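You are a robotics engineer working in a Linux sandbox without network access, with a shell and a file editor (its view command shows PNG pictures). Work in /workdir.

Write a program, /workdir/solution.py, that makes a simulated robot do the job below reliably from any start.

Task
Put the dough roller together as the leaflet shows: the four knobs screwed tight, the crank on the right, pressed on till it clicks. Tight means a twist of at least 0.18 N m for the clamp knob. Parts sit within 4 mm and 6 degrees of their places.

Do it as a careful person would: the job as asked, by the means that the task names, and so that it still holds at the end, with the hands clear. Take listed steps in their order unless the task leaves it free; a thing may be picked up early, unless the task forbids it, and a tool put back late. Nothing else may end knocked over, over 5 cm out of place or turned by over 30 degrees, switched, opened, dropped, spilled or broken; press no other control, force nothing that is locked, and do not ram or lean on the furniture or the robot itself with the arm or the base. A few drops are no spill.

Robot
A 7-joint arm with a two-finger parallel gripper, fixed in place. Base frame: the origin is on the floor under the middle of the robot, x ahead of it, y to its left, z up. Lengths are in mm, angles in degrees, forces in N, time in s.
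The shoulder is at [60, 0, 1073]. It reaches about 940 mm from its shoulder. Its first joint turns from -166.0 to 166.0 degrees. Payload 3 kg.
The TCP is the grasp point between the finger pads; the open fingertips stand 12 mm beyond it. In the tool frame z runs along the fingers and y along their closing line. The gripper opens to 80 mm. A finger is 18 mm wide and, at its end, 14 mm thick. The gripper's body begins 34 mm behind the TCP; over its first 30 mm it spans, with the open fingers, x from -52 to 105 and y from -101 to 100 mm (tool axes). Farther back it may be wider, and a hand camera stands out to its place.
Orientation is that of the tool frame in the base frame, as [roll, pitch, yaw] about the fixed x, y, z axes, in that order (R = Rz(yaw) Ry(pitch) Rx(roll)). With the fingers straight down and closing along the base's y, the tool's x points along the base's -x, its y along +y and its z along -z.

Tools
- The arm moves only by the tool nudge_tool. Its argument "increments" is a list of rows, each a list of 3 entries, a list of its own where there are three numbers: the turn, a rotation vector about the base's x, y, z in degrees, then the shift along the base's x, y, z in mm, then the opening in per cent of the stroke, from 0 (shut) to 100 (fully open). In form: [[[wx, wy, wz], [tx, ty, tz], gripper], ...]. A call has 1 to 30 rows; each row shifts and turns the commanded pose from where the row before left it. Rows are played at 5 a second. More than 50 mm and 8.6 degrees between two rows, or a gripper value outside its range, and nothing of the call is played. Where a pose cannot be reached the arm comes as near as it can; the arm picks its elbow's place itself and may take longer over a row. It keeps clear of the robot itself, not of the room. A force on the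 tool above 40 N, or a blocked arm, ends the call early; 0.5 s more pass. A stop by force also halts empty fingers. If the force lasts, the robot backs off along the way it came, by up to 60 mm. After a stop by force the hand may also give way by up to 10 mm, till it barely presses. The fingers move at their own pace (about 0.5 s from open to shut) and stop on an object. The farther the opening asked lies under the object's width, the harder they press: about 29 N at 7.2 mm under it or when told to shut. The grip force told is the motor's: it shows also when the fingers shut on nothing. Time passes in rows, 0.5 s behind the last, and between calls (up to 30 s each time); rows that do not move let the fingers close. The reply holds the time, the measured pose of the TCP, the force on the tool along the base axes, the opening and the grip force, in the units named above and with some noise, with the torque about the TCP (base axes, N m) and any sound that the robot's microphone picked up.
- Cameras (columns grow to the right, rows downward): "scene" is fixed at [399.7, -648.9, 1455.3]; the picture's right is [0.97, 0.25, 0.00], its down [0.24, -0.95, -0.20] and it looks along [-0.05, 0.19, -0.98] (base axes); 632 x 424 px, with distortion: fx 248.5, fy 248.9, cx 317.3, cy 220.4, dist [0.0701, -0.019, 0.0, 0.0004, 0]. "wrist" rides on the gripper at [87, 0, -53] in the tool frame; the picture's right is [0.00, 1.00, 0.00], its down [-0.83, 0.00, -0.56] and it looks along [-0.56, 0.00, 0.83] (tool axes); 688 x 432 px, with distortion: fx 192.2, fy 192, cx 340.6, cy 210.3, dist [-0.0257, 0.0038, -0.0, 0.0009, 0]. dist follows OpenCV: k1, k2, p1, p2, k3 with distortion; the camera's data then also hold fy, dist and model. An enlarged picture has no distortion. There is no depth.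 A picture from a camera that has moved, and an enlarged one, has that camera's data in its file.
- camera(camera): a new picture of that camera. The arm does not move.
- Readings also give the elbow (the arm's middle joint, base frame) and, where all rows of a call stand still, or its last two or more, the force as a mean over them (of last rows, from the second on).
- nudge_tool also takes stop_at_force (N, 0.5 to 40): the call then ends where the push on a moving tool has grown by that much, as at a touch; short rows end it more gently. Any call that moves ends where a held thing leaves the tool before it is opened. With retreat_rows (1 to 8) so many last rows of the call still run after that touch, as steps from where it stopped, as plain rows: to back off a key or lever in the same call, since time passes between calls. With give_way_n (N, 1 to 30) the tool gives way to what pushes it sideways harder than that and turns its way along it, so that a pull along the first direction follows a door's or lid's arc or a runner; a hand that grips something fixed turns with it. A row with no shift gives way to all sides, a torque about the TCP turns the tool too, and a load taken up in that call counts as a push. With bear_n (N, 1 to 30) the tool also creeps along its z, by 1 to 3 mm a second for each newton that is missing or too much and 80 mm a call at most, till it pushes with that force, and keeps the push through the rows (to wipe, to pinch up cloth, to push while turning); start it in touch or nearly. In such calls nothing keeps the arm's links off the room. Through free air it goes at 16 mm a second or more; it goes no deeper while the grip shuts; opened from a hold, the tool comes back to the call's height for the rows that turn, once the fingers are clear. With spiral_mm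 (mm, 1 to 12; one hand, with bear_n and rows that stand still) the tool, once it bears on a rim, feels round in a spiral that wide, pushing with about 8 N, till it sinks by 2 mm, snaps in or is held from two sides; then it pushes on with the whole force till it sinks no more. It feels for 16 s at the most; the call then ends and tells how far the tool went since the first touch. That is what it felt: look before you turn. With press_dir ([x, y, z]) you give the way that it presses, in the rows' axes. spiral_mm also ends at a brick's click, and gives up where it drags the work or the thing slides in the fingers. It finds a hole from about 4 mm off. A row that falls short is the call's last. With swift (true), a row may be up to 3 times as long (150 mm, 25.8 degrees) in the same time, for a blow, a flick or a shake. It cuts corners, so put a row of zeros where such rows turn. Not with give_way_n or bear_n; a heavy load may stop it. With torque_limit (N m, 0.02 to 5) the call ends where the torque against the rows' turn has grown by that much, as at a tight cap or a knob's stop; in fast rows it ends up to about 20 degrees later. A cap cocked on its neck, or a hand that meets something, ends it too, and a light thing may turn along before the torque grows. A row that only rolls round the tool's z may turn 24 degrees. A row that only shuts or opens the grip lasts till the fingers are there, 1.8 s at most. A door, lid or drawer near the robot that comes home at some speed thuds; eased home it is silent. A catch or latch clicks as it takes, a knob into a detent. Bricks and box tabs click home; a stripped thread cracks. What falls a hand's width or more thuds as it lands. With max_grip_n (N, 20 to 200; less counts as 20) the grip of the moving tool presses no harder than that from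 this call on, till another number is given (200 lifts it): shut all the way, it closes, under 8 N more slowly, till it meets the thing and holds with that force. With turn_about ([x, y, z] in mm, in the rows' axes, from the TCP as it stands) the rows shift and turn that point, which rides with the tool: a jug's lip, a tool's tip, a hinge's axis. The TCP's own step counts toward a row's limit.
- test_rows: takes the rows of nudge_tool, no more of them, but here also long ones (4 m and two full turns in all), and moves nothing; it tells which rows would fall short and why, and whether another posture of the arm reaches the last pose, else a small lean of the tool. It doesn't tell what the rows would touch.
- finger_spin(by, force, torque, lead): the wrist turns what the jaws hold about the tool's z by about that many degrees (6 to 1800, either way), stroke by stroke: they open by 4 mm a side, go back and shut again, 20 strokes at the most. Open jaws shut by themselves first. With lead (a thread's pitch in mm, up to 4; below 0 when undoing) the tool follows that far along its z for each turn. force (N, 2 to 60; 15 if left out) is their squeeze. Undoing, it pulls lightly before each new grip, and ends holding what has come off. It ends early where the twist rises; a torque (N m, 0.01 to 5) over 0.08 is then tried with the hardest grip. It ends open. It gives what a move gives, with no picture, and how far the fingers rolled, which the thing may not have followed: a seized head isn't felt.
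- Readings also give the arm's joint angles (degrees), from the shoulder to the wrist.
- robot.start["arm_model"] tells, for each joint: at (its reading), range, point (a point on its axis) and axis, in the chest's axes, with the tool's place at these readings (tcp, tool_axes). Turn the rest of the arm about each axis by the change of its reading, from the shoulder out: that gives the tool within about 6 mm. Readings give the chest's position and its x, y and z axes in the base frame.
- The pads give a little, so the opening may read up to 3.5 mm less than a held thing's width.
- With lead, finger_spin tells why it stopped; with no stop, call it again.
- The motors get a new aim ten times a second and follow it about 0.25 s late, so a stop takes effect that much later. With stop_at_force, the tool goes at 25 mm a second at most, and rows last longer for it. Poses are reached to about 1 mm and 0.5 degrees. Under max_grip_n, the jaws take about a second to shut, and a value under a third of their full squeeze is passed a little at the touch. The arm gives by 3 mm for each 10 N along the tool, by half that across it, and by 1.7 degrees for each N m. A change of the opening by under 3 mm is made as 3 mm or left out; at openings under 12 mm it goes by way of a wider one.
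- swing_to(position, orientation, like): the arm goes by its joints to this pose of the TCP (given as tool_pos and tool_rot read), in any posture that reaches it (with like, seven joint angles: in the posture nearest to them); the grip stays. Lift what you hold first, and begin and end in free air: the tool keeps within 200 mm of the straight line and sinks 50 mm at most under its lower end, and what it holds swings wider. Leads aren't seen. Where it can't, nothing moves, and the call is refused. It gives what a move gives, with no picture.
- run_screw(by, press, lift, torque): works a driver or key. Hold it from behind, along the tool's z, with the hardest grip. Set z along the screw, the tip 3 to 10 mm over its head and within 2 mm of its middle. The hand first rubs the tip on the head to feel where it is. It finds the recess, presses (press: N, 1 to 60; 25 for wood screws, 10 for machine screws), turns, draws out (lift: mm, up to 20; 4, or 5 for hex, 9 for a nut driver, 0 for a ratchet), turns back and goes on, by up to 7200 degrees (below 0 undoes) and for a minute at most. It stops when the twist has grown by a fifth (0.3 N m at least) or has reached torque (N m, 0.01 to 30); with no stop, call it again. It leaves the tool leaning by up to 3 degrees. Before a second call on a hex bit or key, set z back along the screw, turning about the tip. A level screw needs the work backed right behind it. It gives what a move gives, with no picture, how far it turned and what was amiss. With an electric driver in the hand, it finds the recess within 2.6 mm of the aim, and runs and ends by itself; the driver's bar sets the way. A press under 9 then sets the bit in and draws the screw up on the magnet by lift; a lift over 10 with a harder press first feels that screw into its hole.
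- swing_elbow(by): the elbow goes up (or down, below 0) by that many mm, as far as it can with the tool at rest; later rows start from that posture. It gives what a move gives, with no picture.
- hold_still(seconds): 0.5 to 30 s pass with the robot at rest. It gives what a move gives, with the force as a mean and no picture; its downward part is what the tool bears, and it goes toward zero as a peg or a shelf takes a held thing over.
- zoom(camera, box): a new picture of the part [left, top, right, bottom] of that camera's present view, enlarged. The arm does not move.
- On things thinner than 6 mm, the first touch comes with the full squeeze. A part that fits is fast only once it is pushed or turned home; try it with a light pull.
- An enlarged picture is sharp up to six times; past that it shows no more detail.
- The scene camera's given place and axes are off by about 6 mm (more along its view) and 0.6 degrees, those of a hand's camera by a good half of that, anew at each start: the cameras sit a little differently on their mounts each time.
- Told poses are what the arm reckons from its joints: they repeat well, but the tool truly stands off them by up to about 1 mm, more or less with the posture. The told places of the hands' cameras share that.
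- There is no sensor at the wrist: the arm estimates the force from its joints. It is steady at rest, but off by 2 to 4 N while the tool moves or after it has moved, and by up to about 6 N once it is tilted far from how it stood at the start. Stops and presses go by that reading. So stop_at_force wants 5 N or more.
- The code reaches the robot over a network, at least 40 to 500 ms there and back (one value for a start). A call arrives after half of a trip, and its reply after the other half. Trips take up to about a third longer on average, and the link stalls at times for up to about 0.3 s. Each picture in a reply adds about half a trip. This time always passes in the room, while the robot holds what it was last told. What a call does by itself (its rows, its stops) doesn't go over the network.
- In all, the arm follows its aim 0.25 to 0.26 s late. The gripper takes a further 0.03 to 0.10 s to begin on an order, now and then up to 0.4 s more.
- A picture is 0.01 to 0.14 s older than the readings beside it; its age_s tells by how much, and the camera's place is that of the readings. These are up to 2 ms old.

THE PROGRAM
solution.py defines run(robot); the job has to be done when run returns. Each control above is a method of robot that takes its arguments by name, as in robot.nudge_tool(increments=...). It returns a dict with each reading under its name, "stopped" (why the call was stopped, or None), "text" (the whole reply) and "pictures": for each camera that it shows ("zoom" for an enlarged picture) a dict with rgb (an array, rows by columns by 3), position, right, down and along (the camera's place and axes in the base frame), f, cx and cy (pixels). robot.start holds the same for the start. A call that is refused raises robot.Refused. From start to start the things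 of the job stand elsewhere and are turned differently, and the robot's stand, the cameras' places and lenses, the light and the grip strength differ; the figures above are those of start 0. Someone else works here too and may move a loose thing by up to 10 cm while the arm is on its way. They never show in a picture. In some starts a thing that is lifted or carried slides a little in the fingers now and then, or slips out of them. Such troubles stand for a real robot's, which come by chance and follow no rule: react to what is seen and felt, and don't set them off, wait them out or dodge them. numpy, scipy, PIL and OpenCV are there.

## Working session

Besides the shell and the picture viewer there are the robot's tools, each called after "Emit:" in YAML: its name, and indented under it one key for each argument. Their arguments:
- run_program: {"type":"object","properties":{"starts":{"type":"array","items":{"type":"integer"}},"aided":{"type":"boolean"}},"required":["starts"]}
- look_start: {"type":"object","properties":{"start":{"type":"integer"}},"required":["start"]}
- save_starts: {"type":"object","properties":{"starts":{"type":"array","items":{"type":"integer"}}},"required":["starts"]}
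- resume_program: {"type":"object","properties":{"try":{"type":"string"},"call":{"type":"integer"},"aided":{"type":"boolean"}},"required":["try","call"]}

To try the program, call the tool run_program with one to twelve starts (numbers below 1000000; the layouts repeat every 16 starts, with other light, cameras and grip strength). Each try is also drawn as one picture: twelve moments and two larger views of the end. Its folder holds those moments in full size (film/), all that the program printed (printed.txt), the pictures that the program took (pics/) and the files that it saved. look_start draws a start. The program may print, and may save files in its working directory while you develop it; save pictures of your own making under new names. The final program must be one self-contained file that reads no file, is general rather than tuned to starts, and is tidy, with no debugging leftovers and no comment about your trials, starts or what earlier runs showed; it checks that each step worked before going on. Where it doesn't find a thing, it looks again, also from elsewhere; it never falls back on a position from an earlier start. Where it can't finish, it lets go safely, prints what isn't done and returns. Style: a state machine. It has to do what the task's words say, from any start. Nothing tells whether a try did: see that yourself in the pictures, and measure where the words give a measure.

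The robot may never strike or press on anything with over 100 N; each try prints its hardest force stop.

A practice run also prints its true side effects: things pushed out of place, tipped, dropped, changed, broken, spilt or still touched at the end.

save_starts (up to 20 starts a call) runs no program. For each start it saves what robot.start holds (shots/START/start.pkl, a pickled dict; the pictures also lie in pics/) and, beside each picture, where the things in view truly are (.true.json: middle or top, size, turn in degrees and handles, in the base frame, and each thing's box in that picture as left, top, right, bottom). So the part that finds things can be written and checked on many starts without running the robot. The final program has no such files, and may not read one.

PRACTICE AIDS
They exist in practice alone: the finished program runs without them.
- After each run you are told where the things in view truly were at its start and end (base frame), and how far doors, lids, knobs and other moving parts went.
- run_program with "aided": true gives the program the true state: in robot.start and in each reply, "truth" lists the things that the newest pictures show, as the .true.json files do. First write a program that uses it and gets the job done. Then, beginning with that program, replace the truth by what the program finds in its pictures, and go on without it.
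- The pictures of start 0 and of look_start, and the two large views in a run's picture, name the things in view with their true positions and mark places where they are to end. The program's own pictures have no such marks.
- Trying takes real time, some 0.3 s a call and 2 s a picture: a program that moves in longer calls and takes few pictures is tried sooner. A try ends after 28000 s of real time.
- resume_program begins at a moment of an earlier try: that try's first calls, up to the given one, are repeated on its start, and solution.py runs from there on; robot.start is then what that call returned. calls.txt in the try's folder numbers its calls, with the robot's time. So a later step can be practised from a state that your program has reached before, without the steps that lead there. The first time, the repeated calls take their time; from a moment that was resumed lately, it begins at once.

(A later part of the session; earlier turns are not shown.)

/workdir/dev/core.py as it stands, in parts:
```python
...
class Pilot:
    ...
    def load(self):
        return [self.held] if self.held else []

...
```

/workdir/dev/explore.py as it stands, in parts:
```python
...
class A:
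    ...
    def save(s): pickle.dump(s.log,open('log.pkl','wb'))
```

```bash
cd /workdir; ls runs/064_start118/pics | grep png | tail -32 | tr '\n' ' '; cat src/e_arm.py
```

```text
479_zoom.png 483_zoom.png 488_zoom.png 495_zoom.png 500_zoom.png 503_zoom.png 514_zoom.png 518_zoom.png 521_zoom.png 547_zoom.png 550_zoom.png 553_zoom.png 557_zoom.png 561_zoom.png 568_zoom.png 574_zoom.png 577_zoom.png 580_zoom.png 582_zoom.png 585_zoom.png 587_zoom.png 589_zoom.png 591_zoom.png 593_zoom.png 595_zoom.png 597_zoom.png 599_zoom.png 601_zoom.png 603_zoom.png 605_zoom.png 607_zoom.png 609_zoom.png 

# --------------------------------------------------------------------------
# The arm
# --------------------------------------------------------------------------

UPPER_ARM, LOWER_ARM = np.array([82.5, 0, 316]), np.array([-82.5, 0, 384])
WRIST_TO_TCP = np.array([-88.0, 0, 207])
MAST, MAST_GAP = (-220, 180), 135.0     # the pole on the robot's stand, from the shoulder; how far the elbow keeps off
STROKE = 80.0
REACH = 1000.0                          # from the middle of the base
TOUCH = 9.0                             # N at which a careful move stops
STILL = (np.zeros(3), np.zeros(3))      # a row that doesn't move


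def pointing_down(yaw, tilt=0.0):
    """Tool axes with the camera looking towards yaw; tilt lifts the camera and draws the fingers back."""
    return turn(Z, yaw) @ np.diag([-1.0, 1, -1]) @ turn(Y, tilt)


class Arm:
    def __init__(self, robot):
        self.robot = robot
        model = robot.start["arm_model"]
        self.shoulder = np.add(robot.start["chest position"], model["point"][0])
        self.limits = np.array(model["range"])
        self.lens, self.correction = robot.start["pictures"]["wrist"], np.eye(4)
        self.wait(0.5)
        self.aim, self.opening = self.tool, self.width
        self.mount = inv(self.tool) @ camera_pose(self.whole_picture("wrist"))

    def take(self, reply):
        self.reply = reply
        self.tool = pose(reply["tool_pos"], Rotation.from_euler("xyz", reply["tool_rot"], degrees=True).as_matrix())
        self.joints, self.width = np.array(reply["joint angles"]), reply["gripper_width"]
        return not reply["stopped"]

    def azimuth(self, p):
        return heading(p - self.shoulder)

    def links(self, q):
        """The forearm and the tool's pose at these joint angles."""
        R = turn(Z, q[0]) @ turn(Y, q[1]) @ turn(Z, q[2])
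        wrist = self.shoulder + R @ UPPER_ARM + R @ turn(Y, q[3]) @ LOWER_ARM
        forearm = pose(wrist, R @ turn(Y, q[3]) @ turn(Z, q[4]))
        return Thing(FOREARM, forearm), forearm @ pose(R=turn(Y, q[5])) @ pose(WRIST_TO_TCP, turn(Z, q[6]))

    def postures(self, T):
        """The joint angles that reach a tool pose, one row for each posture, and how awkward each is."""
        q7 = np.radians(np.arange(self.limits[6, 0] + 6, self.limits[6, 1] - 5, 2.0))
        q7, branch, ahead = (choice.ravel() for choice in np.meshgrid(q7, (1, -1), (1, -1)))
        c, s, z6 = np.cos(q7)[:, None], np.sin(q7)[:, None], T[:3, 2]
        x6, y6 = c * T[:3, 0] - s * T[:3, 1], s * T[:3, 0] + c * T[:3, 1]
        d = T[:3, 3] - WRIST_TO_TCP[2] * z6 - WRIST_TO_TCP[0] * x6 - self.shoulder
        a, b = np.linalg.norm(UPPER_ARM), np.linalg.norm(LOWER_ARM)
        bend = ((d * d).sum(1) - a * a - b * b) / (2 * a * b)
        if bend.min() > 0.98:
            return np.zeros((0, 7)), np.zeros(0)
        q4 = np.arccos(np.clip(bend, -1, 1)) + np.radians(angle_between(UPPER_ARM, LOWER_ARM))
        c, s = np.cos(q4), np.sin(q4)
        vx = c * UPPER_ARM[0] - s * UPPER_ARM[2] + LOWER_ARM[0]
        vz = s * UPPER_ARM[0] + c * UPPER_ARM[2] + LOWER_ARM[2]
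        dx, dz = (d * x6).sum(1), d @ z6
        lean = vz / np.hypot(dx, dz)
        q6 = np.arctan2(-dx, dz) + branch * np.arccos(np.clip(lean, -1, 1))
        z4 = np.cos(q6)[:, None] * z6 - np.sin(q6)[:, None] * x6
        x4 = (d - vz[:, None] * z4) / vx[:, None]
        y4 = np.cross(z4, x4)
        q5 = np.arctan2(-(y6 * x4).sum(1), (y6 * y4).sum(1))
        z3 = c[:, None] * z4 - s[:, None] * x4
        q1, q2 = np.arctan2(ahead * z3[:, 1], ahead * z3[:, 0]), ahead * np.arccos(np.clip(z3[:, 2], -1, 1))
        y2 = np.c_[-np.sin(q1), np.cos(q1), 0 * q1]
        q3 = np.arctan2((np.cross(y2, y4) * z3).sum(1), (y2 * y4).sum(1))
        q = np.degrees(np.c_[q1, q2, q3, q4, q5, (q6 + np.pi / 2) % (2 * np.pi) - np.pi / 2, q7])
        room = np.minimum(q - self.limits[:, 0], self.limits[:, 1] - q)
        room[:, 3] = np.minimum(room[:, 3], q[:, 3] - 33)
        lower = LOWER_ARM[0] * x4 + LOWER_ARM[2] * z4
        mast = np.min([np.linalg.norm((d - back * lower)[:, :2] - MAST, axis=1) for back in (1, 0.8, 0.6)], axis=0)
        room = np.c_[room, 5 + (mast - MAST_GAP) / 2]
        cost = (np.clip(1 - room / 25, 0, None) ** 2).sum(1) * 3 + (q[:, 2] / 70) ** 2 + (q[:, 4] / 120) ** 2
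        possible = (bend <= 0.98) & (np.abs(lean) <= 1) & (room.min(1) >= 5) & (y4[:, 2] ** 2 <= 0.6)
        return q[possible], cost[possible]

    def posture(self, T, near=None):
        """The easiest of the postures, or the nearest to a given one, and its cost; (None, inf) if there is none."""
        q, cost = self.postures(T)
        if not len(q):
            return None, np.inf
        best = np.argmin(cost if near is None else cost + (((q - near) / 12) ** 2).sum(1))
        return q[best], cost[best]

    def wait(self, seconds):
        self.take(self.robot.hold_still(seconds=seconds))

    def play(self, steps, **options):
        """Plays rows of (turn, shift); true if nothing stopped them."""
        stroke = float(np.clip(self.opening / STROKE * 100, 0, 100))
        rows = [[list(map(float, spin)), list(map(float, shift)), stroke] for spin, shift in steps]
        done = self.take(self.robot.nudge_tool(increments=rows, **options))
        start = self.aim
        for spin, shift in steps:
            self.aim = moved(self.aim, np.r_[shift, np.radians(spin)])
        way = self.aim[:3, 3] - start[:3, 3]
        if not done and "row's line" in self.reply["stopped"] and way.any():
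            got = (self.tool[:3, 3] - start[:3, 3]) @ way / (way @ way)
            self.aim = moved(start, got * difference(self.aim, start))
        elif not done or options.keys() & {"give_way_n", "bear_n"}:
            self.aim = self.tool
        return done

    def line(self, T, step=40.0, rest=1, **options):
        """Goes straight to T, by so many mm a row."""
        d = difference(T, self.aim)
        shift, spin = d[:3], np.degrees(d[3:])
        count = int(np.clip(np.ceil(max(np.linalg.norm(shift) / step, np.linalg.norm(spin) / 7)), 1, 30 - rest))
        return self.play([(spin / count, shift / count)] * count + [STILL] * rest, **options)

    def arc(self, point, axis, degrees):
        """Turns the tool about a line."""
        count = int(np.ceil(abs(degrees) / 7.5))
        way = [about(point, turn(axis, angle)) @ self.aim for angle in np.linspace(0, degrees, count + 1)]
        return self.play([(axis * degrees / count, (b - a)[:3, 3]) for a, b in zip(way, way[1:])] + [STILL])

    def relax(self, along=(1, 1, 1)):
        """Stops pushing, by aiming at where the tool is."""
        self.line(shifted(self.aim, (self.tool - self.aim)[:3, 3] * along))

    def glide(self, T, force, step=4.0):
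        """Goes straight to T until a touch; after the first third it makes up for how far it has strayed sideways."""
        way = T[:3, 3] - self.aim[:3, 3]
        if np.linalg.norm(way) > 6:
            if not self.line(shifted(T, -0.65 * way), step, stop_at_force=force):
                return False
            error = self.aim[:3, 3] - self.tool[:3, 3]
            log("  strayed", error, apart(self.aim, self.tool)[1])  # dbg
            T = shifted(T, np.clip(error - unit(way) * (error @ unit(way)), -1, 1))
        return self.line(T, step, stop_at_force=force)

    def feel_round(self, way):
        """Bears lightly on what stands in the way and slides about in a spiral; true as soon as the tool goes on."""
        start = self.tool
        centre = shifted(self.aim, ((start - self.aim)[:3, 3] @ way + 1.6) * way)
        for radius in 0.73 * np.sqrt(np.arange(25)):
            free = self.line(shifted(centre, radius * turn(way, 280 * radius) @ across(way)), rest=0)
            log("    feel", (self.aim - centre)[:3, 3], (self.tool - centre)[:3, 3], self.reply["contact_force"])  # dbg
            if not free or (self.tool - start)[:3, 3] @ way > 0.9:
                break
        self.relax()
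        return (self.tool - start)[:3, 3] @ way > 0.9

    def feed(self, way, T, step=5.0):
        """Goes along a way until it is level with T, and feels its way past what catches it."""
        for _ in range(5):
            self.line(shifted(self.aim, (T - self.aim)[:3, 3] @ way * way), step, stop_at_force=TOUCH + 2)
            log("  fed", (T - self.tool)[:3, 3] @ way, self.reply["contact_force"], self.reply["stopped"])  # dbg
            if (T - self.tool)[:3, 3] @ way < 4 or not self.feel_round(way):
                break

    def swing(self, T, q, short=False):
        """Goes to T by the joints; if that is refused, in short swings, and if one of those is, gently by rows."""
        angles = Rotation.from_matrix(T[:3, :3]).as_euler("xyz", degrees=True)
        try:
            reply = self.robot.swing_to(position=T[:3, 3].tolist(), orientation=angles.tolist(), like=q.tolist())
        except self.robot.Refused:
            import sys; log("swing refused", short, sys.exc_info()[1], self.joints, q)  # dbg
            if short:
                return self.line(T, stop_at_force=15)
            way = [(self.links(between)[1], between) for between in self.joint_path(self.joints, q, 50)[1:-1]]
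            return all(self.swing(*stage, short=True) for stage in (*way, (T, q)))
        done = self.take(reply)
        self.aim = T if done else self.tool
        if np.abs(q - self.joints).max() > 8: log("  OFF POSTURE", q, self.joints)  # dbg
        return done

    @staticmethod
    def joint_path(start, end, step):
        span = np.abs((end - start) * (2, 2, 2, 2, 1, 1, 0.7)).max()
        return np.linspace(start, end, int(span / step) + 2)

    def grip(self, opening):
        self.opening = min(opening, STROKE)
        self.play([STILL] * 2)

    def spin(self, **order):
        done = self.take(self.robot.finger_spin(**order))
        self.aim, self.opening = self.tool, self.width
        return done

    def heard(self, *sounds):
        return any(sound in line for line in self.reply["text"].splitlines() if line.startswith("heard")
                   for sound in sounds)

    def whole_picture(self, camera):
        rows, columns = self.robot.start["pictures"][camera]["rgb"].shape[:2]
        return self.robot.zoom(camera=camera, box=[0, 0, columns, rows])["pictures"]["zoom"]

    def look(self, P=None, margin=12.0, held=()):
        """An enlarged picture from the hand's camera that takes in the points P."""
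        size = np.array(self.lens["rgb"].shape[1::-1])
        lo, hi = 0 * size, size
        if P is not None:
            q = apply(inv(self.tool @ self.mount @ self.correction), P)
            depth = np.maximum(q[:, 2:], 20)
            uv = self.lens["f"] * q[:, :2] / depth
            uv *= 1 + self.lens["dist"][0] * np.minimum((uv ** 2).sum(1, keepdims=True) / self.lens["f"] ** 2, 4)
            uv += (self.lens["cx"], self.lens["cy"])
            pad = margin * self.lens["f"] / depth
            lo, hi = np.clip((uv - pad).min(0), 0, size), np.clip((uv + pad).max(0), 0, size)
        half = size / 2 * np.clip(((hi - lo) / size).max(), 1 / 6, 1)
        centre = np.clip((lo + hi) / 2, half, size - half)
        box = np.clip(np.round(np.r_[centre - half, centre + half]), 0, np.r_[size, size])
        picture = self.robot.zoom(camera="wrist", box=box.astype(int).tolist())["pictures"]["zoom"]
        tool = camera_pose(picture) @ inv(self.mount)
        riders = [Thing(make_hand(round(self.width)), np.eye(4)), *held]
        return View(picture, self.correction, tool, [Thing(shape, tool @ T) for shape, T in riders])
```

```bash
cd /workdir; python3 -c "
from PIL import Image
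ns=[553,557,561,568,574,577]
ims=[Image.open(f'runs/064_start118/pics/{n}_zoom.png').convert('RGB') for n in ns]
print([i.size for i in ims])
W,H=560,360
o=Image.new('RGB',(W*3,H*2))
for k,i in enumerate(ims):
    i.thumbnail((W,H)); o.paste(i,((k%3)*W,(k//3)*H))
o.save('/tmp/m118.png')"; sed -n 1,300p src/b_parts.py
```

```text
[(688, 433), (688, 433), (688, 433), (688, 433), (688, 433), (688, 433)]


# --------------------------------------------------------------------------
# The dough roller's parts and the things around them
# --------------------------------------------------------------------------

RED, PINK, NOT_RED, CREAM, BLACK, STEEL, WOOD, BRASS, MIRROR, EDGE = range(10)

WALL_X, STUD_Y = 88.0, 27.0         # the studs stand at +-WALL_X, +-STUD_Y in the frame
SHAFT_Z, STUD_TOP = 74.5, 144.0     # heights over the frame's foot
TALL_H, TOP_H, KNOB_H = 42.0, 20.0, 20.0
BOARD_H, KNOB_LOBES = 8.0, 12
COLLAR_X, SHAFT_END = 103.0, 117.0  # along the drive roller, from its middle
CRANK_THROW, HUB_LENGTH = 56.0, 20.3


def rest_on(shape, R, height, yaws):
    """Notes a way in which the shape can lie: its axes, its origin's height and the headings that differ."""
    shape.rests.append((R, height, yaws))


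def make_frame():
    """Origin under its middle, the label at -y, so that its right side is +x."""
    s = Shape("frame", 4.0, RED)
    s.box((-109.8, -69.8, 2), (109.8, 69.8, 18.3), RED, weight=0.4, foot=0.15)
    for x in (-WALL_X, WALL_X):
        s.box((x - 7.9, -37.8, 21.2), (x + 7.9, 37.8, SHAFT_Z), RED, foot=0.4)
        s.cut((x, 0, SHAFT_Z), X, 7.0)
        for y in (-STUD_Y, STUD_Y):
            s.cylinder((x, y, SHAFT_Z), (x, y, STUD_TOP - 1), 3.87, weight=0.3, rims=(0, 0))
            s.circle(np.array([x, y, STUD_TOP]), Z, 3.0, step=1.2)
    s.skin = s.skin[~((np.abs(s.skin[:, 0]) < 63) & (np.abs(s.skin[:, 1] + 54) < 11) & (s.skin[:, 5] > 0))]
    for y in (-58.5, -49.5):
        s.add_skin(np.c_[spread(-58, 58, 4.0), np.full((29, 2), (y, 21.3))], Z, NOT_RED, 1200.0)
    corners = [(-60.2, -61.3, 21.3), (60.2, -61.3, 21.3), (60.2, -46.8, 21.3), (-60.2, -46.8, 21.3)]
    for k in range(4):
        s.line(corners[k - 1], corners[k], Z, Z, 2.0)
    rest_on(s, np.eye(3), 0, range(0, 360, 12))
    return s


def make_machine(parts, yaw):
    """The frame and the parts on it as one shape to search for, headed about so."""
    s = make_frame()
    for shape, T in parts:
        s.boxes += [np.sort(apply(T, box), axis=0) for box in shape.boxes]
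        s.cylinders += [(apply(T, a), apply(T, b), radius) for a, b, radius in shape.cylinders]
        P, N, rest = np.hsplit(shape.skin, (3, 6))
        s.skin = np.vstack([s.skin, np.c_[apply(T, P), N @ T[:3, :3].T, rest]])
    s.rests = [(turn(Z, yaw), 0, range(-48, 49, 12))]
    return s


def make_roller(name, drive):
    """Along x; the drive roller has its collar and its long end at +x."""
    s = Shape(name, 3.0, STEEL)
    s.cylinder((-76, 0, 0), (76, 0, 0), 20.0, STEEL, rims=(0, 0))
    cos, sin = ring(44)
    out, along = cos * Y + sin * Z, cos * Z - sin * Y
    for side in (-X, X):        # the two edges of each chamfer
        s.add_edges(76 * side + 20 * out, along, out, (out + 2 * side) / np.sqrt(5), 2.0)
        s.add_edges(78 * side + 18 * out, along, side, (2 * out + side) / np.sqrt(5), 2.0)
    s.cylinder((-98.4, 0, 0), (-78, 0, 0), 6.0, STEEL, weight=0.4, rims=(2.0, 0))
    if drive:
        s.cylinder((78, 0, 0), (99.2, 0, 0), 6.0, STEEL, weight=0.4, rims=(0, 0))
        s.cylinder((99.2, 0, 0), (COLLAR_X, 0, 0), 9.6, BRASS, rims=(2.0, 2.0))
        s.cylinder((COLLAR_X, 0, 0), (SHAFT_END - 0.8, 0, 0), 6.0, STEEL, weight=0.4, rims=(0, 2.0))
    else:
        s.cylinder((78, 0, 0), (98.4, 0, 0), 6.0, STEEL, weight=0.4, rims=(0, 2.0))
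    rest_on(s, np.eye(3), 23, range(0, 360 if drive else 180, 10))
    return s


def make_block(name, height, colour, grooves):
    """Origin in its middle, its length along y; grooves tells on which of its z faces they run."""
    s, h = Shape(name, 2.0, colour), height / 2 - 0.1
    s.box((-7.9, -37.85, -h), (7.9, 37.85, h), colour)
    for side in grooves:
        s.cut((0, 0, side * h), X, 7.0)
        a = np.radians(spread(0, 180, 22.5))[:, None]
        for face in (-1, 1):
            s.line((-7.9, face * 6.5, side * h), (7.9, face * 6.5, side * h), side * Z, side * Z, 0.7)
            s.add_edges(face * 7.9 * X + side * h * Z + 6.4 * (np.cos(a) * Y - side * np.sin(a) * Z),
                        np.sin(a) * Y + side * np.cos(a) * Z, face * X, face * X, 1.0)
    for y in (-STUD_Y, STUD_Y):
        on_face = np.abs(s.skin[:, 5]) > 0.5
        s.skin[on_face & (np.hypot(s.skin[:, 0], s.skin[:, 1] - y) < 5.8), 6] = -1
        for side in (-1, 1):
            s.circle(np.array([0, y, side * h]), side * Z, 4.6, 1.5, step=1.8)
    rest_on(s, np.eye(3), height / 2, range(0, 180, 12))
    rest_on(s, turn(Y, 90), 8, range(0, 360 // len(grooves), 12))
    rest_on(s, turn(X, 90), 38, range(0, 360 // len(grooves), 15))
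    if len(grooves) == 1:
        rest_on(s, turn(Y, 180), height / 2, range(0, 180, 12))
        s.twins = [pose(R=turn(Y, 180))]
    return s


def make_knob():
    """Origin in its middle; the threaded hole opens towards -z."""
    s = Shape("knob", 1.6, BLACK)
    s.cylinder((0, 0, -4.5), (0, 0, 8.2), 12.2, BLACK, weight=0.3, rims=(0, 0))
    s.cylinder((0, 0, -10), (0, 0, -4.5), 8.05, BLACK, weight=0.3, rims=(1.0, 0))
    s.circle(-10 * Z, -Z, 4.2)
    s.flanks[0] = (*s.flanks[0][:2], 12.65, 0.3)
    cos, sin = ring(5 * KNOB_LOBES)
    phase, out = KNOB_LOBES * np.arctan2(sin, cos), cos * X + sin * Y
    radius = 12.35 + 0.47 * np.cos(phase)
    along = radius * np.cross(Z, out) - 0.47 * KNOB_LOBES * np.sin(phase) * out
    along /= np.linalg.norm(along, axis=1)[:, None]
    side = np.cross(along, Z)
    s.add_edges(0.9 * radius * out + 10.05 * Z, along, Z, side, 0.8)
    s.add_edges(radius * out + 8.2 * Z, along, (side + Z) / np.sqrt(2), side, 0.6)
    s.add_edges(radius * out - 4.5 * Z, along, -Z, side, 0.6)
    rest_on(s, np.eye(3), KNOB_H / 2, [0])
    rest_on(s, turn(Y, 180), KNOB_H / 2, [0])
    rest_on(s, turn(Y, 90), 12.5, range(0, 360, 20))
    s.twins = [pose(R=turn(Y, 180))]
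    s.phases = [pose(R=turn(Z, third * 120 / KNOB_LOBES)) for third in (0, -1, 1)]
    return s


def make_crank():
    """Origin in the socket's mouth, z along hub and handle, x along the arm."""
    s = Shape("crank", 2.0, STEEL)
    s.cylinder((0, 0, 0), (0, 0, HUB_LENGTH), 12.0, STEEL)
    s.circle(np.zeros(3), -Z, 7.0, 0.5)
    s.box((11, -7.3, 14.2), (63.7, 7.3, 19.0), MIRROR)
    s.cylinder((CRANK_THROW, 0, 30), (CRANK_THROW, 0, 68), 9.95, WOOD, rims=(0, 0))
    s.cylinder((CRANK_THROW, 0, 68), (CRANK_THROW, 0, 70.5), 8.6, WOOD, weight=0, rims=(0, 0.6))
    s.cylinder((CRANK_THROW, 0, 19), (CRANK_THROW, 0, 30), 8.0, WOOD, weight=0, rims=(0, 0))
    rest_on(s, np.eye(3), 4, range(0, 360, 15))
    for side in (-90, 90):
        rest_on(s, turn(X, side), 12, range(0, 360, 12))
    s.twins = [about(10 * Z, turn(axis, angle)) for axis in (X, Z) for angle in (-11, 11)]
    return s


def make_board():
    """The parts board with the peg and the rest for the crank."""
    s = Shape("board", 6.0, WOOD)
    s.box((-105, -125, 0), (105, 125, BOARD_H - 0.5), WOOD, foot=0.3)
    s.step = 1.5
    s.cylinder((75, 30, BOARD_H), (75, 30, 20), 5.0, rims=(0, 1.0))
    s.box((63, 80, BOARD_H), (87, 92, 22), foot=0)
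    rest_on(s, np.eye(3), 0, range(0, 360, 10))
    s.twins = [pose(R=turn(Z, 180))]
    return s


def make_slab(name, lo, hi):
    s = Shape(name, 12.0)
    s.box(lo, hi)
    return s


def make_leaflet():
    """A sheet with three rows of red drawings that leans back on a stand; origin under its lowest row."""
    s = Shape("leaflet", 12.0, RED, lift=27.0, berth=35.0)
    foot, up, normal = np.array([0, -14.0, 3]), turn(X, -30) @ Z, turn(X, -30) @ -Y

    def on_sheet(across, along):
        return np.array([foot + u * X + w * up for u in across for w in along])

    border = on_sheet((-210, 210), (0, 297))[[0, 1, 3, 2]]
    for k in range(4):
        s.line(border[k - 1], border[k], normal, normal)
    for u, w in itertools.product((-136, 0, 136), (27, 115, 203)):
        drawing = on_sheet(u + np.array([-16, 0, 16]), (w - 4, w + 4))
        s.add_skin(drawing, normal, RED if (u, w) == (0, 27) else PINK, 1500.0)
        s.add_skin(on_sheet((u - 62, u + 62), (w, w + 30)), normal, NOT_RED, 500.0)
        s.add_skin(on_sheet((u - 20, u + 20), [w + 64]), normal, NOT_RED, 500.0)
    s.boxes = [np.array([(-209, y + 11, z - 16), (209, 166, z + 16)]) for _, y, z in on_sheet([0], spread(0, 297, 37))]
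    rest_on(s, np.eye(3), 0, range(0, 360, 10))
    return s


@functools.lru_cache(None)
def make_hand(opening, whole=False):
    """The gripper in the tool frame; whole adds the camera and the arm's last link."""
    s, y = Shape("hand"), opening / 2
    for lo, hi in (((-9, y, -9), (9, y + 14.5, 12)), ((-10, y + 5, -24), (10, y + 22, -9)),
                   ((-10.5, y, -34), (10.5, y + 26.5, -24))):
        s.boxes += [np.array([lo, hi]), np.array([hi, lo]) * (1, -1, 1)]
    s.boxes += [((-20, -102, -55), (20, 102, -34)), ((-27, -104, -80), (27, 104, -55)),
                ((-32, -104, -145), (32, 104, -80)), ((-54, -24, -92), (-25, 24, -47))]
    if whole:
        s.boxes += [((68, -14, -85), (108, 14, -45)), ((20, -14, -105), (85, 14, -60)),
                    ((-48, -48, -290), (48, 48, -105))]
    s.boxes = [np.sort(np.array(b, float), axis=0) for b in s.boxes]
    return s


def make_forearm():
    """Origin in the wrist's middle, y along the wrist's axis, z away from the elbow; it bulges to one side."""
    s = Shape("forearm", 20.0, berth=6.0)
    s.cylinder((0, -56, 0), (0, 120, 0), 54.0)
    s.cylinder((0, 120, 0), (0, 132, 0), 38.0)
    s.box((-38, 20, -200), (38, 114, -40))
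    s.cylinder((0, 0, -330), (0, 0, -170), 60.0)
    return s


FRAME = make_frame()
DRIVE, PLAIN = make_roller("drive roller", True), make_roller("plain roller", False)
TALL = make_block("tall block", TALL_H, CREAM, (-1, 1))
TOP = make_block("top block", TOP_H, RED, (-1,))
KNOB, CRANK = make_knob(), make_crank()
BOARD, LEAFLET = make_board(), make_leaflet()
CRADLE = make_slab("cradle", (-135, -90, 0), (135, 90, BOARD_H - 1))
FOREARM = make_forearm()
ROLLERS = (DRIVE, PLAIN)


# --------------------------------------------------------------------------
# How the parts go together, and how they can be held and put down
# --------------------------------------------------------------------------

# seats: where its origin ends, in the frame's axes; turns: the ways round that fit; way: the way out of the seat;
# mouth: how far out it comes free; stop: how far out a straight push ends; early: how far out it may be let go;
# twist: how far it is screwed on before it is let go.
Joint = namedtuple("Joint", "seats turns way mouth stop early twist", defaults=(0, 0, 0))


def rolls(axis, first=np.eye(3), step=15):
    return [turn(axis, angle) @ first for angle in range(0, 360, step)]


def on_walls(height, ys=(0,)):
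    return [np.array([x, y, height]) for x in (-WALL_X, WALL_X) for y in ys]


UPPER_SHAFT_Z = SHAFT_Z + TALL_H
STUD_FREE = STUD_TOP - UPPER_SHAFT_Z - TOP_H
JOINTS = {      # in the leaflet's order
    DRIVE: Joint([SHAFT_Z * Z], rolls(X), Z, 22.0),
    TALL: Joint(on_walls(SHAFT_Z + TALL_H / 2), [np.eye(3), turn(X, 180), turn(Y, 180), turn(Z, 180)],
                Z, STUD_TOP - SHAFT_Z, early=36),
    PLAIN: Joint([UPPER_SHAFT_Z * Z], rolls(X) + rolls(X, turn(Z, 180)), Z, 22.0),
    TOP: Joint(on_walls(UPPER_SHAFT_Z + TOP_H / 2), [np.eye(3), turn(Z, 180)], Z, STUD_FREE + TOP_H, early=19),
    KNOB: Joint(on_walls(UPPER_SHAFT_Z + TOP_H + KNOB_H / 2, (-STUD_Y, STUD_Y)), rolls(Z),
                Z, STUD_FREE, stop=STUD_FREE - 0.8, twist=60),
    CRANK: Joint([np.array([COLLAR_X, 0, SHAFT_Z])], rolls(X, turn(Y, 90)), X, SHAFT_END - COLLAR_X)}

# How a part may be let go on the table: an axis of it, its angle to the vertical, the slack, the work that this leaves.
STANDS = {DRIVE: [(X, 90, 6, 0)], PLAIN: [(X, 90, 6, 0)],
          TALL: [(Z, 0, 10, 0), (Z, 180, 10, 0), (X, 0, 25, 5), (X, 180, 25, 5), (Y, 0, 4, 7), (Y, 180, 4, 7)],
          TOP: [(Z, 0, 20, 0), (X, 0, 28, 5), (X, 180, 28, 5), (Y, 0, 4, 10), (Y, 180, 4, 10), (Z, 180, 20, 22)],
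          KNOB: [(Z, 0, 22, 0), (Z, 90, 16, 5), (Z, 180, 25, 22)],
          CRANK: [(Y, 0, 16, 0), (Y, 180, 16, 2)]}

Grip = namedtuple("Grip", "tool width cost")      # the tool's pose in the part's axes


def grip_at(point, closing, approach, width, cost):
    return [Grip(pose(point, np.c_[np.cross(y, approach), y, approach]), width, cost) for y in (closing, -closing)]


def flat_grips(centre, size, axis, cost):
    """Grips on two opposite faces of a box, from all sides and to several depths."""
    grips, closing = [], np.eye(3)[axis]
    for angle in range(0, 360, 15):
        approach = turn(closing, angle) @ across(closing)
        edge = (np.array(size) / 2 / (np.abs(approach) + 1e-9)).min()
        for depth, extra in ((7, 0.1), (4, 0), (1, 0.6), (-2, 1.6), (-4, 3.0)):
            grips += grip_at(centre - (edge - depth) * approach, closing, approach, size[axis], cost + extra)
    return grips


def round_grips(centre, axis, width, leans, backs, cost, step=15):
    """Grips across a cylinder; leans maps the angles towards its axis to their cost, backs the TCP's distances."""
    grips = []
    for angle in np.arange(0, 360, step):
        square = turn(axis, angle) @ across(axis)
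        for (lean, a), (back, b) in itertools.product(leans.items(), backs.items()):
            approach = square * np.cos(np.radians(lean)) + axis * np.sin(np.radians(lean))
            grips += grip_at(centre - back * approach, np.cross(axis, square), approach, width, cost + a + b)
    return grips


@functools.lru_cache(None)
def grips_of(shape):
    if shape in ROLLERS:
        leans = {a: abs(a) / 40 for a in np.arange(-30, 31, 7.5)}
        return [grip for x in (0, -15, 15)
                for grip in round_grips(x * X, X, 40, leans, {2: 0, 6: 0.6}, abs(x) / 12, 7.5)]
    if shape is KNOB:
        return (round_grips(2 * Z, Z, 25.5, dict.fromkeys(range(-90, 91, 15), 0), {4: 0, 7: 0.6}, 0, 22.5)
                + round_grips(-3 * Z, Z, 25.5, dict.fromkeys((35, 40, 45, 65), 0), {7: 0}, 1.0, 22.5)
                + flat_grips(0 * Z, (14, 14, KNOB_H), 2, 1.5))
    if shape is CRANK:
        leans, backs = {a: abs(a) / 60 for a in range(-90, 46, 15)}, {3: 0, 4.5: 0.5, 6: 1.8, 8: 4.5}
        return ([grip for z in (34, 40, 47, 54, 61)
                 for grip in round_grips(CRANK_THROW * X + z * Z, Z, 20, leans, backs, abs(z - 40) / 20)]
                + flat_grips(CRANK_THROW * X + 42.4 * Z, (16, 16, 56.3), 2, 1.0)
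                + flat_grips(29 * X + 16.6 * Z, (8, 14.6, 4.8), 2, 1.5)
                + flat_grips(HUB_LENGTH / 2 * Z, (18, 18, HUB_LENGTH), 2, 2.0))
    height = TALL_H if shape is TALL else TOP_H
    return (flat_grips(0 * Y, (16, 76, height), 0, 0) + flat_grips(0 * Y, (16, 76, height), 1, 0.5)
            + [grip for y in (-14, 14) for axis in (0, 2) for grip in flat_grips(y * Y, (16, 48, height), axis, 1.0)])
```

View /tmp/m118.png

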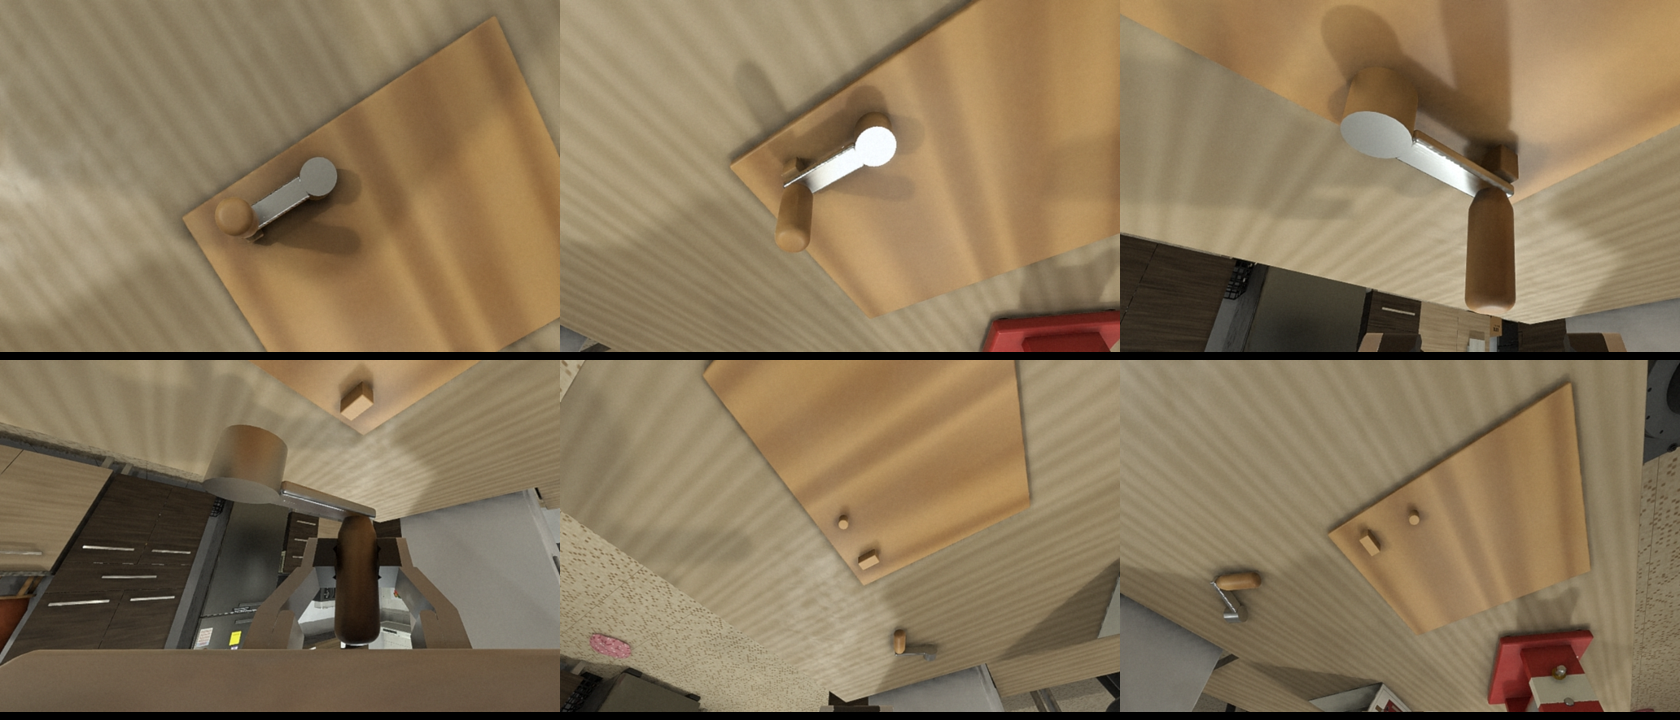

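```bash
cd /workdir; python3 - <<'E'
import json,numpy as np
for n in (561,568):
    d=json.load(open(f'runs/064_start118/pics/{n}_zoom.json'))
    print({k:d[k] for k in d if k in('position','right','down','along')})
print(np.linalg.norm(np.array([384,-883,751])-[60,0,1073]))
E
grep -c "slipped" runs/*/printed.txt | grep -v ":0" | tr '\n' ' '; echo; grep -h "^Setback.*slipped" runs/*/printed.txt | sort | uniq -c; cat dev/lg.sh; cat src/z_debug.py | head -75
```

```text
{'position': [255.4, -593.5, 851.3], 'right': [1.0, 0.0026, -0.0056], 'down': [0.0062, -0.4429, 0.8966], 'along': [-0.0001, -0.8966, -0.4429]}
{'position': [255.5, -625.3, 869.8], 'right': [1.0, -0.0071, -0.0001], 'down': [-0.0031, -0.4369, 0.8995], 'along': [-0.0064, -0.8995, -0.4369]}
994.1574322007556
runs/021_start16/printed.txt:3 runs/026_start19/printed.txt:1 runs/032_start24/printed.txt:1 runs/032_start30/printed.txt:1 runs/039_start33/printed.txt:1 runs/039_start39/printed.txt:3 runs/045_start48/printed.txt:1 runs/045_start49/printed.txt:2 runs/045_start52/printed.txt:1 runs/045_start53/printed.txt:1 runs/046_start53/printed.txt:1 runs/048_start100/printed.txt:7 runs/048_start101/printed.txt:6 runs/048_start102/printed.txt:6 runs/048_start103/printed.txt:6 runs/048_start104/printed.txt:6 runs/048_start105/printed.txt:7 runs/049_start56/printed.txt:1 runs/049_start58/printed.txt:1 runs/049_start62/printed.txt:1 runs/050_start56/printed.txt:1 runs/053_start71/printed.txt:2 runs/055_start72/printed.txt:1 runs/062_start85/printed.txt:4 runs/062_start92/printed.txt:1 runs/063_start99/printed.txt:1 runs/064_start108/printed.txt:3 runs/064_start118/printed.txt:1 
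     12 Setback: the crank has slipped out of the fingers
     19 Setback: the knob has slipped out of the fingers
     23 Setback: the tall block has slipped out of the fingers
     17 Setback: the top block has slipped out of the fingers
#!/bin/bash
# lg.sh run pattern before after
grep -v "    shot\|  route\|    call\|strayed" /workdir/runs/$1/log.txt | grep -m${5:-1} -B$3 -A$4 -- "$2" | cut -c1-190


def log(*items):  # dbg
    def text(x):  # dbg
        if isinstance(x, Support): return "s%.2f/m%.0f/n%d" % x  # dbg
        if isinstance(x, np.ndarray) and x.shape == (4, 4): return "[%.1f %.1f %.1f | %.1f %.1f %.1f]" % (*x[:3, 3], *Rotation.from_matrix(x[:3, :3]).as_euler("xyz", degrees=True))  # dbg
        if isinstance(x, (np.ndarray, list, tuple)): return "(" + " ".join(map(text, x)) + ")"  # dbg
        return "%.2f" % x if isinstance(x, (float, np.floating)) else str(x)  # dbg
    LOG.append(" ".join(map(text, items)))  # dbg
    if ECHO: print(LOG[-1], file=ECHO[0], flush=True)  # dbg
LOG, ECHO = [], []  # dbg
import warnings; warnings.filterwarnings("ignore", "Gimbal")  # dbg
def cpu():  # dbg
    import time  # dbg
    return "cpu %.0f wall %.0f" % (time.process_time() - T0[0], time.time() - T0[1])  # dbg
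import time; T0 = (time.process_time(), time.time())  # dbg
TRUTH, SHOTS = [[]], [0]  # dbg
NAMES = {"frame": "roller frame", "tall block": "tall bearing block", "top block": "top bearing block", "knob": "clamp knob", "board": "parts board"}  # dbg
def truly(thing):  # dbg
    c = apply(thing.pose, {"frame": (0, 0, 72), "drive roller": (9, 0, 0), "crank": (27, 0, 36), "board": (0, 0, 11), "leaflet": (0, 82, 133)}.get(thing.shape.name, (0, 0, 0)))  # dbg
    L = [c - x["centre"] for x in TRUTH[0] if x["name"] == NAMES.get(thing.shape.name, thing.shape.name)]  # dbg
    return "err(%.1f %.1f %.1f)" % tuple(min(L, key=np.linalg.norm)) if L else ""  # dbg
def shot(tag, view, things):  # dbg
    if not ECHO: return  # dbg
    im = view.rgb[..., ::-1].copy()  # dbg
    for t in things:  # dbg
        if t.shape is CRADLE: continue  # dbg
        for uv in Edges(view, *t, [o for o in things if o is not t and o.shape not in (BOARD, CRADLE)]).uv if not any(t is c for c in view.cover) else view.project(apply(t.pose, t.shape.outline(apply(inv(t.pose), view.eye))[:, :3]))[0]:  # dbg
            cv2.circle(im, tuple(np.round(np.clip(uv, -99, 999) * 16).astype(int)), 12, (0, 255, 0), -1, cv2.LINE_AA, 4)  # dbg
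    SHOTS[0] += 1; cv2.imwrite("s%03d_%s.jpg" % (SHOTS[0], tag), im); log("    shot", SHOTS[0], tag)  # dbg
QUICK = False  # dbg
STRESS = {}  # dbg
DROPPED = set()  # dbg
def stress(job):  # dbg
    arm, name = job.arm, job.shape.name; key = (name, len(job.scene.fitted))  # dbg
    if key in DROPPED or sum(k[0] == name for k in DROPPED) >= STRESS.get(name, 0): return  # dbg
    DROPPED.add(key); rng = np.random.default_rng()  # dbg
    arm.line(shifted(arm.aim, rng.uniform(10, 60) * Z) @ pose(R=turn(X, rng.uniform(-25, 25)) @ turn(Y, rng.uniform(-20, 20))))  # dbg
    log("  DROP", job.pilot.riders(arm.tool)[1].pose)  # dbg
    arm.grip(job.pilot.width + 14); arm.grip(0); job.pilot.check_load()  # dbg
def trace(trouble):  # dbg
    import traceback  # dbg
    if not isinstance(trouble, Setback): log("BUG", traceback.format_exc()); print(traceback.format_exc())  # dbg
CALLS = [0]  # dbg
def pack(x):  # dbg
    if isinstance(x, Thing): return ("THING", x.shape.name, x.pose)  # dbg
    if isinstance(x, Shape): return ("SHAPE", x.name)  # dbg
    if isinstance(x, list): return [pack(y) for y in x]  # dbg
    if isinstance(x, dict): return {k.name: pack(v) for k, v in x.items()}  # dbg
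    if isinstance(x, Insertion): return ("INS", *x)  # dbg
    if isinstance(x, Grasp): return ("GRASP", tuple(x.grip), x.opening)  # dbg
    return x  # dbg
def keep(job, state):  # dbg
    import pickle  # dbg
    if not ECHO or not job.scene: return  # dbg
    skip = ("arm", "scene", "pilot", "plan", "views", "robot", "reply", "lens", "find_frame", "next_step", "carry", "align", "check")  # dbg
    d = {n: {k: pack(v) for k, v in vars(o).items() if k not in skip} for n, o in (("job", job), ("scene", job.scene), ("pilot", job.pilot), ("arm", job.arm))}  # dbg
    if job.plan and job.plan.room([job.arm.links(job.arm.joints)[0]], 30.0) < 30: log("  FOREARM", job.plan.room([job.arm.links(job.arm.joints)[0]], 30.0), job.arm.joints)  # dbg
    pickle.dump((CALLS[0], state.__name__, d), open("states.pkl", "ab")); log("    call", CALLS[0])  # dbg
def run(robot, plain=run):  # dbg
    class Tap:  # dbg
        start, Refused = robot.start, robot.Refused  # dbg
        def __getattr__(self, name):  # dbg
            def call(**kw):  # dbg
                CALLS[0] += 1; reply = getattr(robot, name)(**kw)  # dbg
                t = reply.get("truth")  # dbg
                if t and reply.get("pictures"): TRUTH[0] = t.get("things", t) if isinstance(t, dict) else t  # dbg
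                for l in reply["text"].splitlines():  # dbg
                    if l.startswith("heard"): log("  HEARD", l)  # dbg
                if reply.get("stopped") and ("blocked" in reply["stopped"] or "limit at" in reply["stopped"]): log("  STOP", name, str(kw)[:300], reply["text"].replace("\n", " | "))  # dbg
                return reply  # dbg
            return call  # dbg
    ECHO.append(open("log.txt", "w"))  # dbg
    plain(Tap())  # dbg
    print(cpu())  # dbg
```

```bash
cd /workdir; for r in 021_start16 026_start19 032_start24 032_start30 039_start33 039_start39 045_start48 045_start49 045_start52 045_start53 049_start56 049_start58 049_start62 053_start71 055_start72 062_start85 062_start92; do echo "== $r"; grep -v "    shot\|    call\|strayed\|FOREARM" runs/$r/log.txt | grep -B4 "SETBACK.*slipped" | grep "STATE\|route\|SETBACK\|HEARD\|DROP" | cut -c1-130; done
```

```text
== 021_start16
  route up 0.00 down 0.00 to [217.8 -696.3 829.6 | 179.8 2.1 149.1]
STATE lift 1373.80 cpu 106 wall 2240
SETBACK the crank has slipped out of the fingers
  route up 111.63 down 130.00 to [618.1 -493.2 804.7 | -164.6 -0.4 146.0]
  HEARD heard: thud
SETBACK the crank has slipped out of the fingers
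  route up 111.36 down 130.00 to [619.9 -493.5 806.0 | 179.4 -14.6 -123.4]
  HEARD heard: thud
SETBACK the crank has slipped out of the fingers
== 026_start19
  route up 0.00 down 0.00 to [773.8 -218.8 846.6 | 173.4 -5.4 -127.3]
STATE lift 158.60 cpu 47 wall 282
SETBACK the tall block has slipped out of the fingers
== 032_start24
  route up 0.00 down 0.00 to [536.0 637.1 831.9 | -178.4 8.6 -100.3]
STATE lift 1379.70 cpu 96 wall 1971
SETBACK the crank has slipped out of the fingers
== 032_start30
  route up 0.00 down 0.00 to [530.0 276.0 850.9 | 179.9 0.1 -135.1]
STATE lift 149.10 cpu 48 wall 263
SETBACK the tall block has slipped out of the fingers
== 039_start33
  route up 93.09 down 0.00 to [234.8 403.2 962.0 | 180.0 -0.2 71.3]
  HEARD heard: thud
SETBACK the tall block has slipped out of the fingers
== 039_start39
  route up 85.15 down 0.00 to [574.1 -361.1 962.0 | -179.9 -0.1 141.2]
  HEARD heard: thud
SETBACK the tall block has slipped out of the fingers
STATE carry 1397.30 cpu 78 wall 2104
STATE put_down 1397.30 cpu 79 wall 2106
  route up 94.12 down 130.86 to [408.3 -653.4 801.6 | 180.0 30.0 115.8]
SETBACK the crank has slipped out of the fingers
  route up 127.26 down 25.00 to [580.1 -265.7 942.2 | -164.9 0.1 -128.8]
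  HEARD heard: thud
SETBACK the crank has slipped out of the fingers
== 045_start48
== 045_start49
== 045_start52
== 045_start53
== 049_start56
== 049_start58
== 049_start62
== 053_start71
== 055_start72
  route room 25.00 to [212.8 559.8 943.6 | -179.8 -0.5 -105.6] up 86.82 down 0.00
  HEARD heard: thud
SETBACK the top block has slipped out of the fingers
== 062_start85
  route room 25.00 to [629.4 56.9 962.0 | 179.7 0.0 -6.7] up 87.29 down 0.00
  HEARD heard: thud
SETBACK the tall block has slipped out of the fingers
  route room 25.00 to [630.5 56.9 961.9 | -180.0 -0.1 173.6] up 87.57 down 0.00
  HEARD heard: thud
SETBACK the tall block has slipped out of the fingers
  route room 25.00 to [540.5 -191.1 819.8 | -180.0 0.3 -81.6] up 53.56 down 105.15
STATE lift 513.80 cpu 94 wall 815
SETBACK the tall block has slipped out of the fingers
  route room 25.00 to [631.0 66.4 969.1 | -180.0 45.2 83.5] up 272.41 down 136.00
  HEARD heard: thud
SETBACK the tall block has slipped out of the fingers
== 062_start92
  route room 25.00 to [551.8 479.1 939.4 | 179.5 14.5 -35.0] up 95.58 down 0.00
  HEARD heard: thud
SETBACK the crank has slipped out of the fingersgrep: runs/045_start48/log.txt: No such file or directory
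grep: runs/045_start49/log.txt: No such file or directory
grep: runs/045_start52/log.txt: No such file or directory
grep: runs/045_start53/log.txt: No such file or directory
grep: runs/049_start56/log.txt: No such file or directory
grep: runs/049_start58/log.txt: No such file or directory
grep: runs/049_start62/log.txt: No such file or directory
grep: runs/053_start71/log.txt: No such file or directory
```

```bash
cd /workdir; for r in 021_start16 026_start19 032_start24 032_start30 039_start33 039_start39 055_start72 062_start85 062_start92; do echo "== $r"; awk '/STATE pick/{p=1} p&&/route/{last=$0} /STATE lift/{p=0; if(s){print "   next pick:" last; s=0}; prev=last} /SETBACK.*slipped/{print $0 "  picked at:" prev; s=1}' runs/$r/log.txt | sed -E 's/route.*to \[/[/; s/\| .*\]/]/; s/ up .*//; s/has slipped out of the fingers//' | cut -c1-120; done; grep -h "slipped" runs/04[569]_*/printed.txt runs/05[03]_*/printed.txt | sort | uniq -c; sed -n '/def follow_frame/,/def seek_frame/p;/def inland/,/^$/p' src/f_scene.py
```

```text
== 021_start16
SETBACK the crank   picked at:  [217.8 -696.3 829.6 ]
   next pick:  [222.1 -697.3 828.0 ]
SETBACK the crank   picked at:  [222.1 -697.3 828.0 ]
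   next pick:  [165.0 -667.7 829.5 ]
SETBACK the crank   picked at:  [165.0 -667.7 829.5 ]
   next pick:  [131.3 -693.0 821.6 ]
== 026_start19
SETBACK the tall block   picked at:  [773.8 -218.8 846.6 ]
   next pick:  [700.8 -295.3 850.7 ]
== 032_start24
SETBACK the crank   picked at:  [536.0 637.1 831.9 ]
   next pick:  [536.0 632.9 830.4 ]
== 032_start30
SETBACK the tall block   picked at:  [530.0 276.0 850.9 ]
   next pick:  [569.5 236.7 851.5 ]
== 039_start33
SETBACK the tall block   picked at:  [388.2 594.0 843.3 ]
   next pick:  [357.2 570.9 851.5 ]
== 039_start39
SETBACK the tall block   picked at:  [420.7 -604.8 851.5 ]
   next pick:  [415.9 -602.2 850.9 ]
SETBACK the crank   picked at:  [322.2 -764.3 824.8 ]
   next pick:  [420.5 -647.0 829.1 ]
SETBACK the crank   picked at:  [420.5 -647.0 829.1 ]
   next pick:  [385.6 -591.8 830.5 ]
== 055_start72
SETBACK the top block   picked at:  [376.9 496.2 832.2 ]
   next pick:  [305.5 529.4 803.5 ]
== 062_start85
SETBACK the tall block   picked at:  [696.5 -266.3 850.8 ]
   next pick:  [657.8 -377.1 850.9 ]
SETBACK the tall block   picked at:  [696.4 -265.8 850.7 ]
   next pick:  [721.7 -93.9 820.0 ]
SETBACK the tall block   picked at:  [540.5 -191.1 819.8 ]
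   next pick:  [521.0 -184.9 823.1 ]
SETBACK the tall block   picked at:  [704.3 -243.7 803.2 ]
   next pick:  [696.5 -245.5 803.9 ]
== 062_start92
SETBACK the crank   picked at:  [720.9 250.8 822.4 ]
   next pick:  [765.1 127.2 826.5 ]
      3 Setback: the crank has slipped out of the fingers
      5 Setback: the tall block has slipped out of the fingers
      4 Setback: the top block has slipped out of the fingers
    def inland(self, P):
        """How far each point lies within the stretch of table that the larger things span."""
        ground = [self.machine()[0], *self.around.values()]
        hull = cv2.convexHull(np.float32([c[:2] for thing in ground for c in corners(thing)]))
        return np.array([cv2.pointPolygonTest(hull, (x, y), True) for x, y, _ in P.tolist()])

    def follow_frame(self, views, guesses=()):
        """Measures the frame anew, which may have slid; false if the views show that it is somewhere else."""
        starts = [self.frame, *(self.frame @ pose(mm * X) for mm in (-5, 5)), *guesses]
        found = [appraise(FRAME, [T], views, flat(2, 0.7, 0.01), self.machine(T)[1:] + self.loose, least=0.08)
                 for T in starts]
        frame, support = max(found, key=lambda s: s.support.share + 0.04 * (s is found[0]))
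        log("  frame", support, difference(frame.pose, self.frame)[[0, 1, 5]] * (1, 1, 57.3), truly(frame), [s.support.share for s in found[:3]])  # dbg
        if support.share > 0.5 and support.merit > 50:      # a glimpse of it isn't enough to go by
            self.frame = frame.pose
        return support.share > 0.5 or not found[0].support.views

    def seek_frame(self, views):
```

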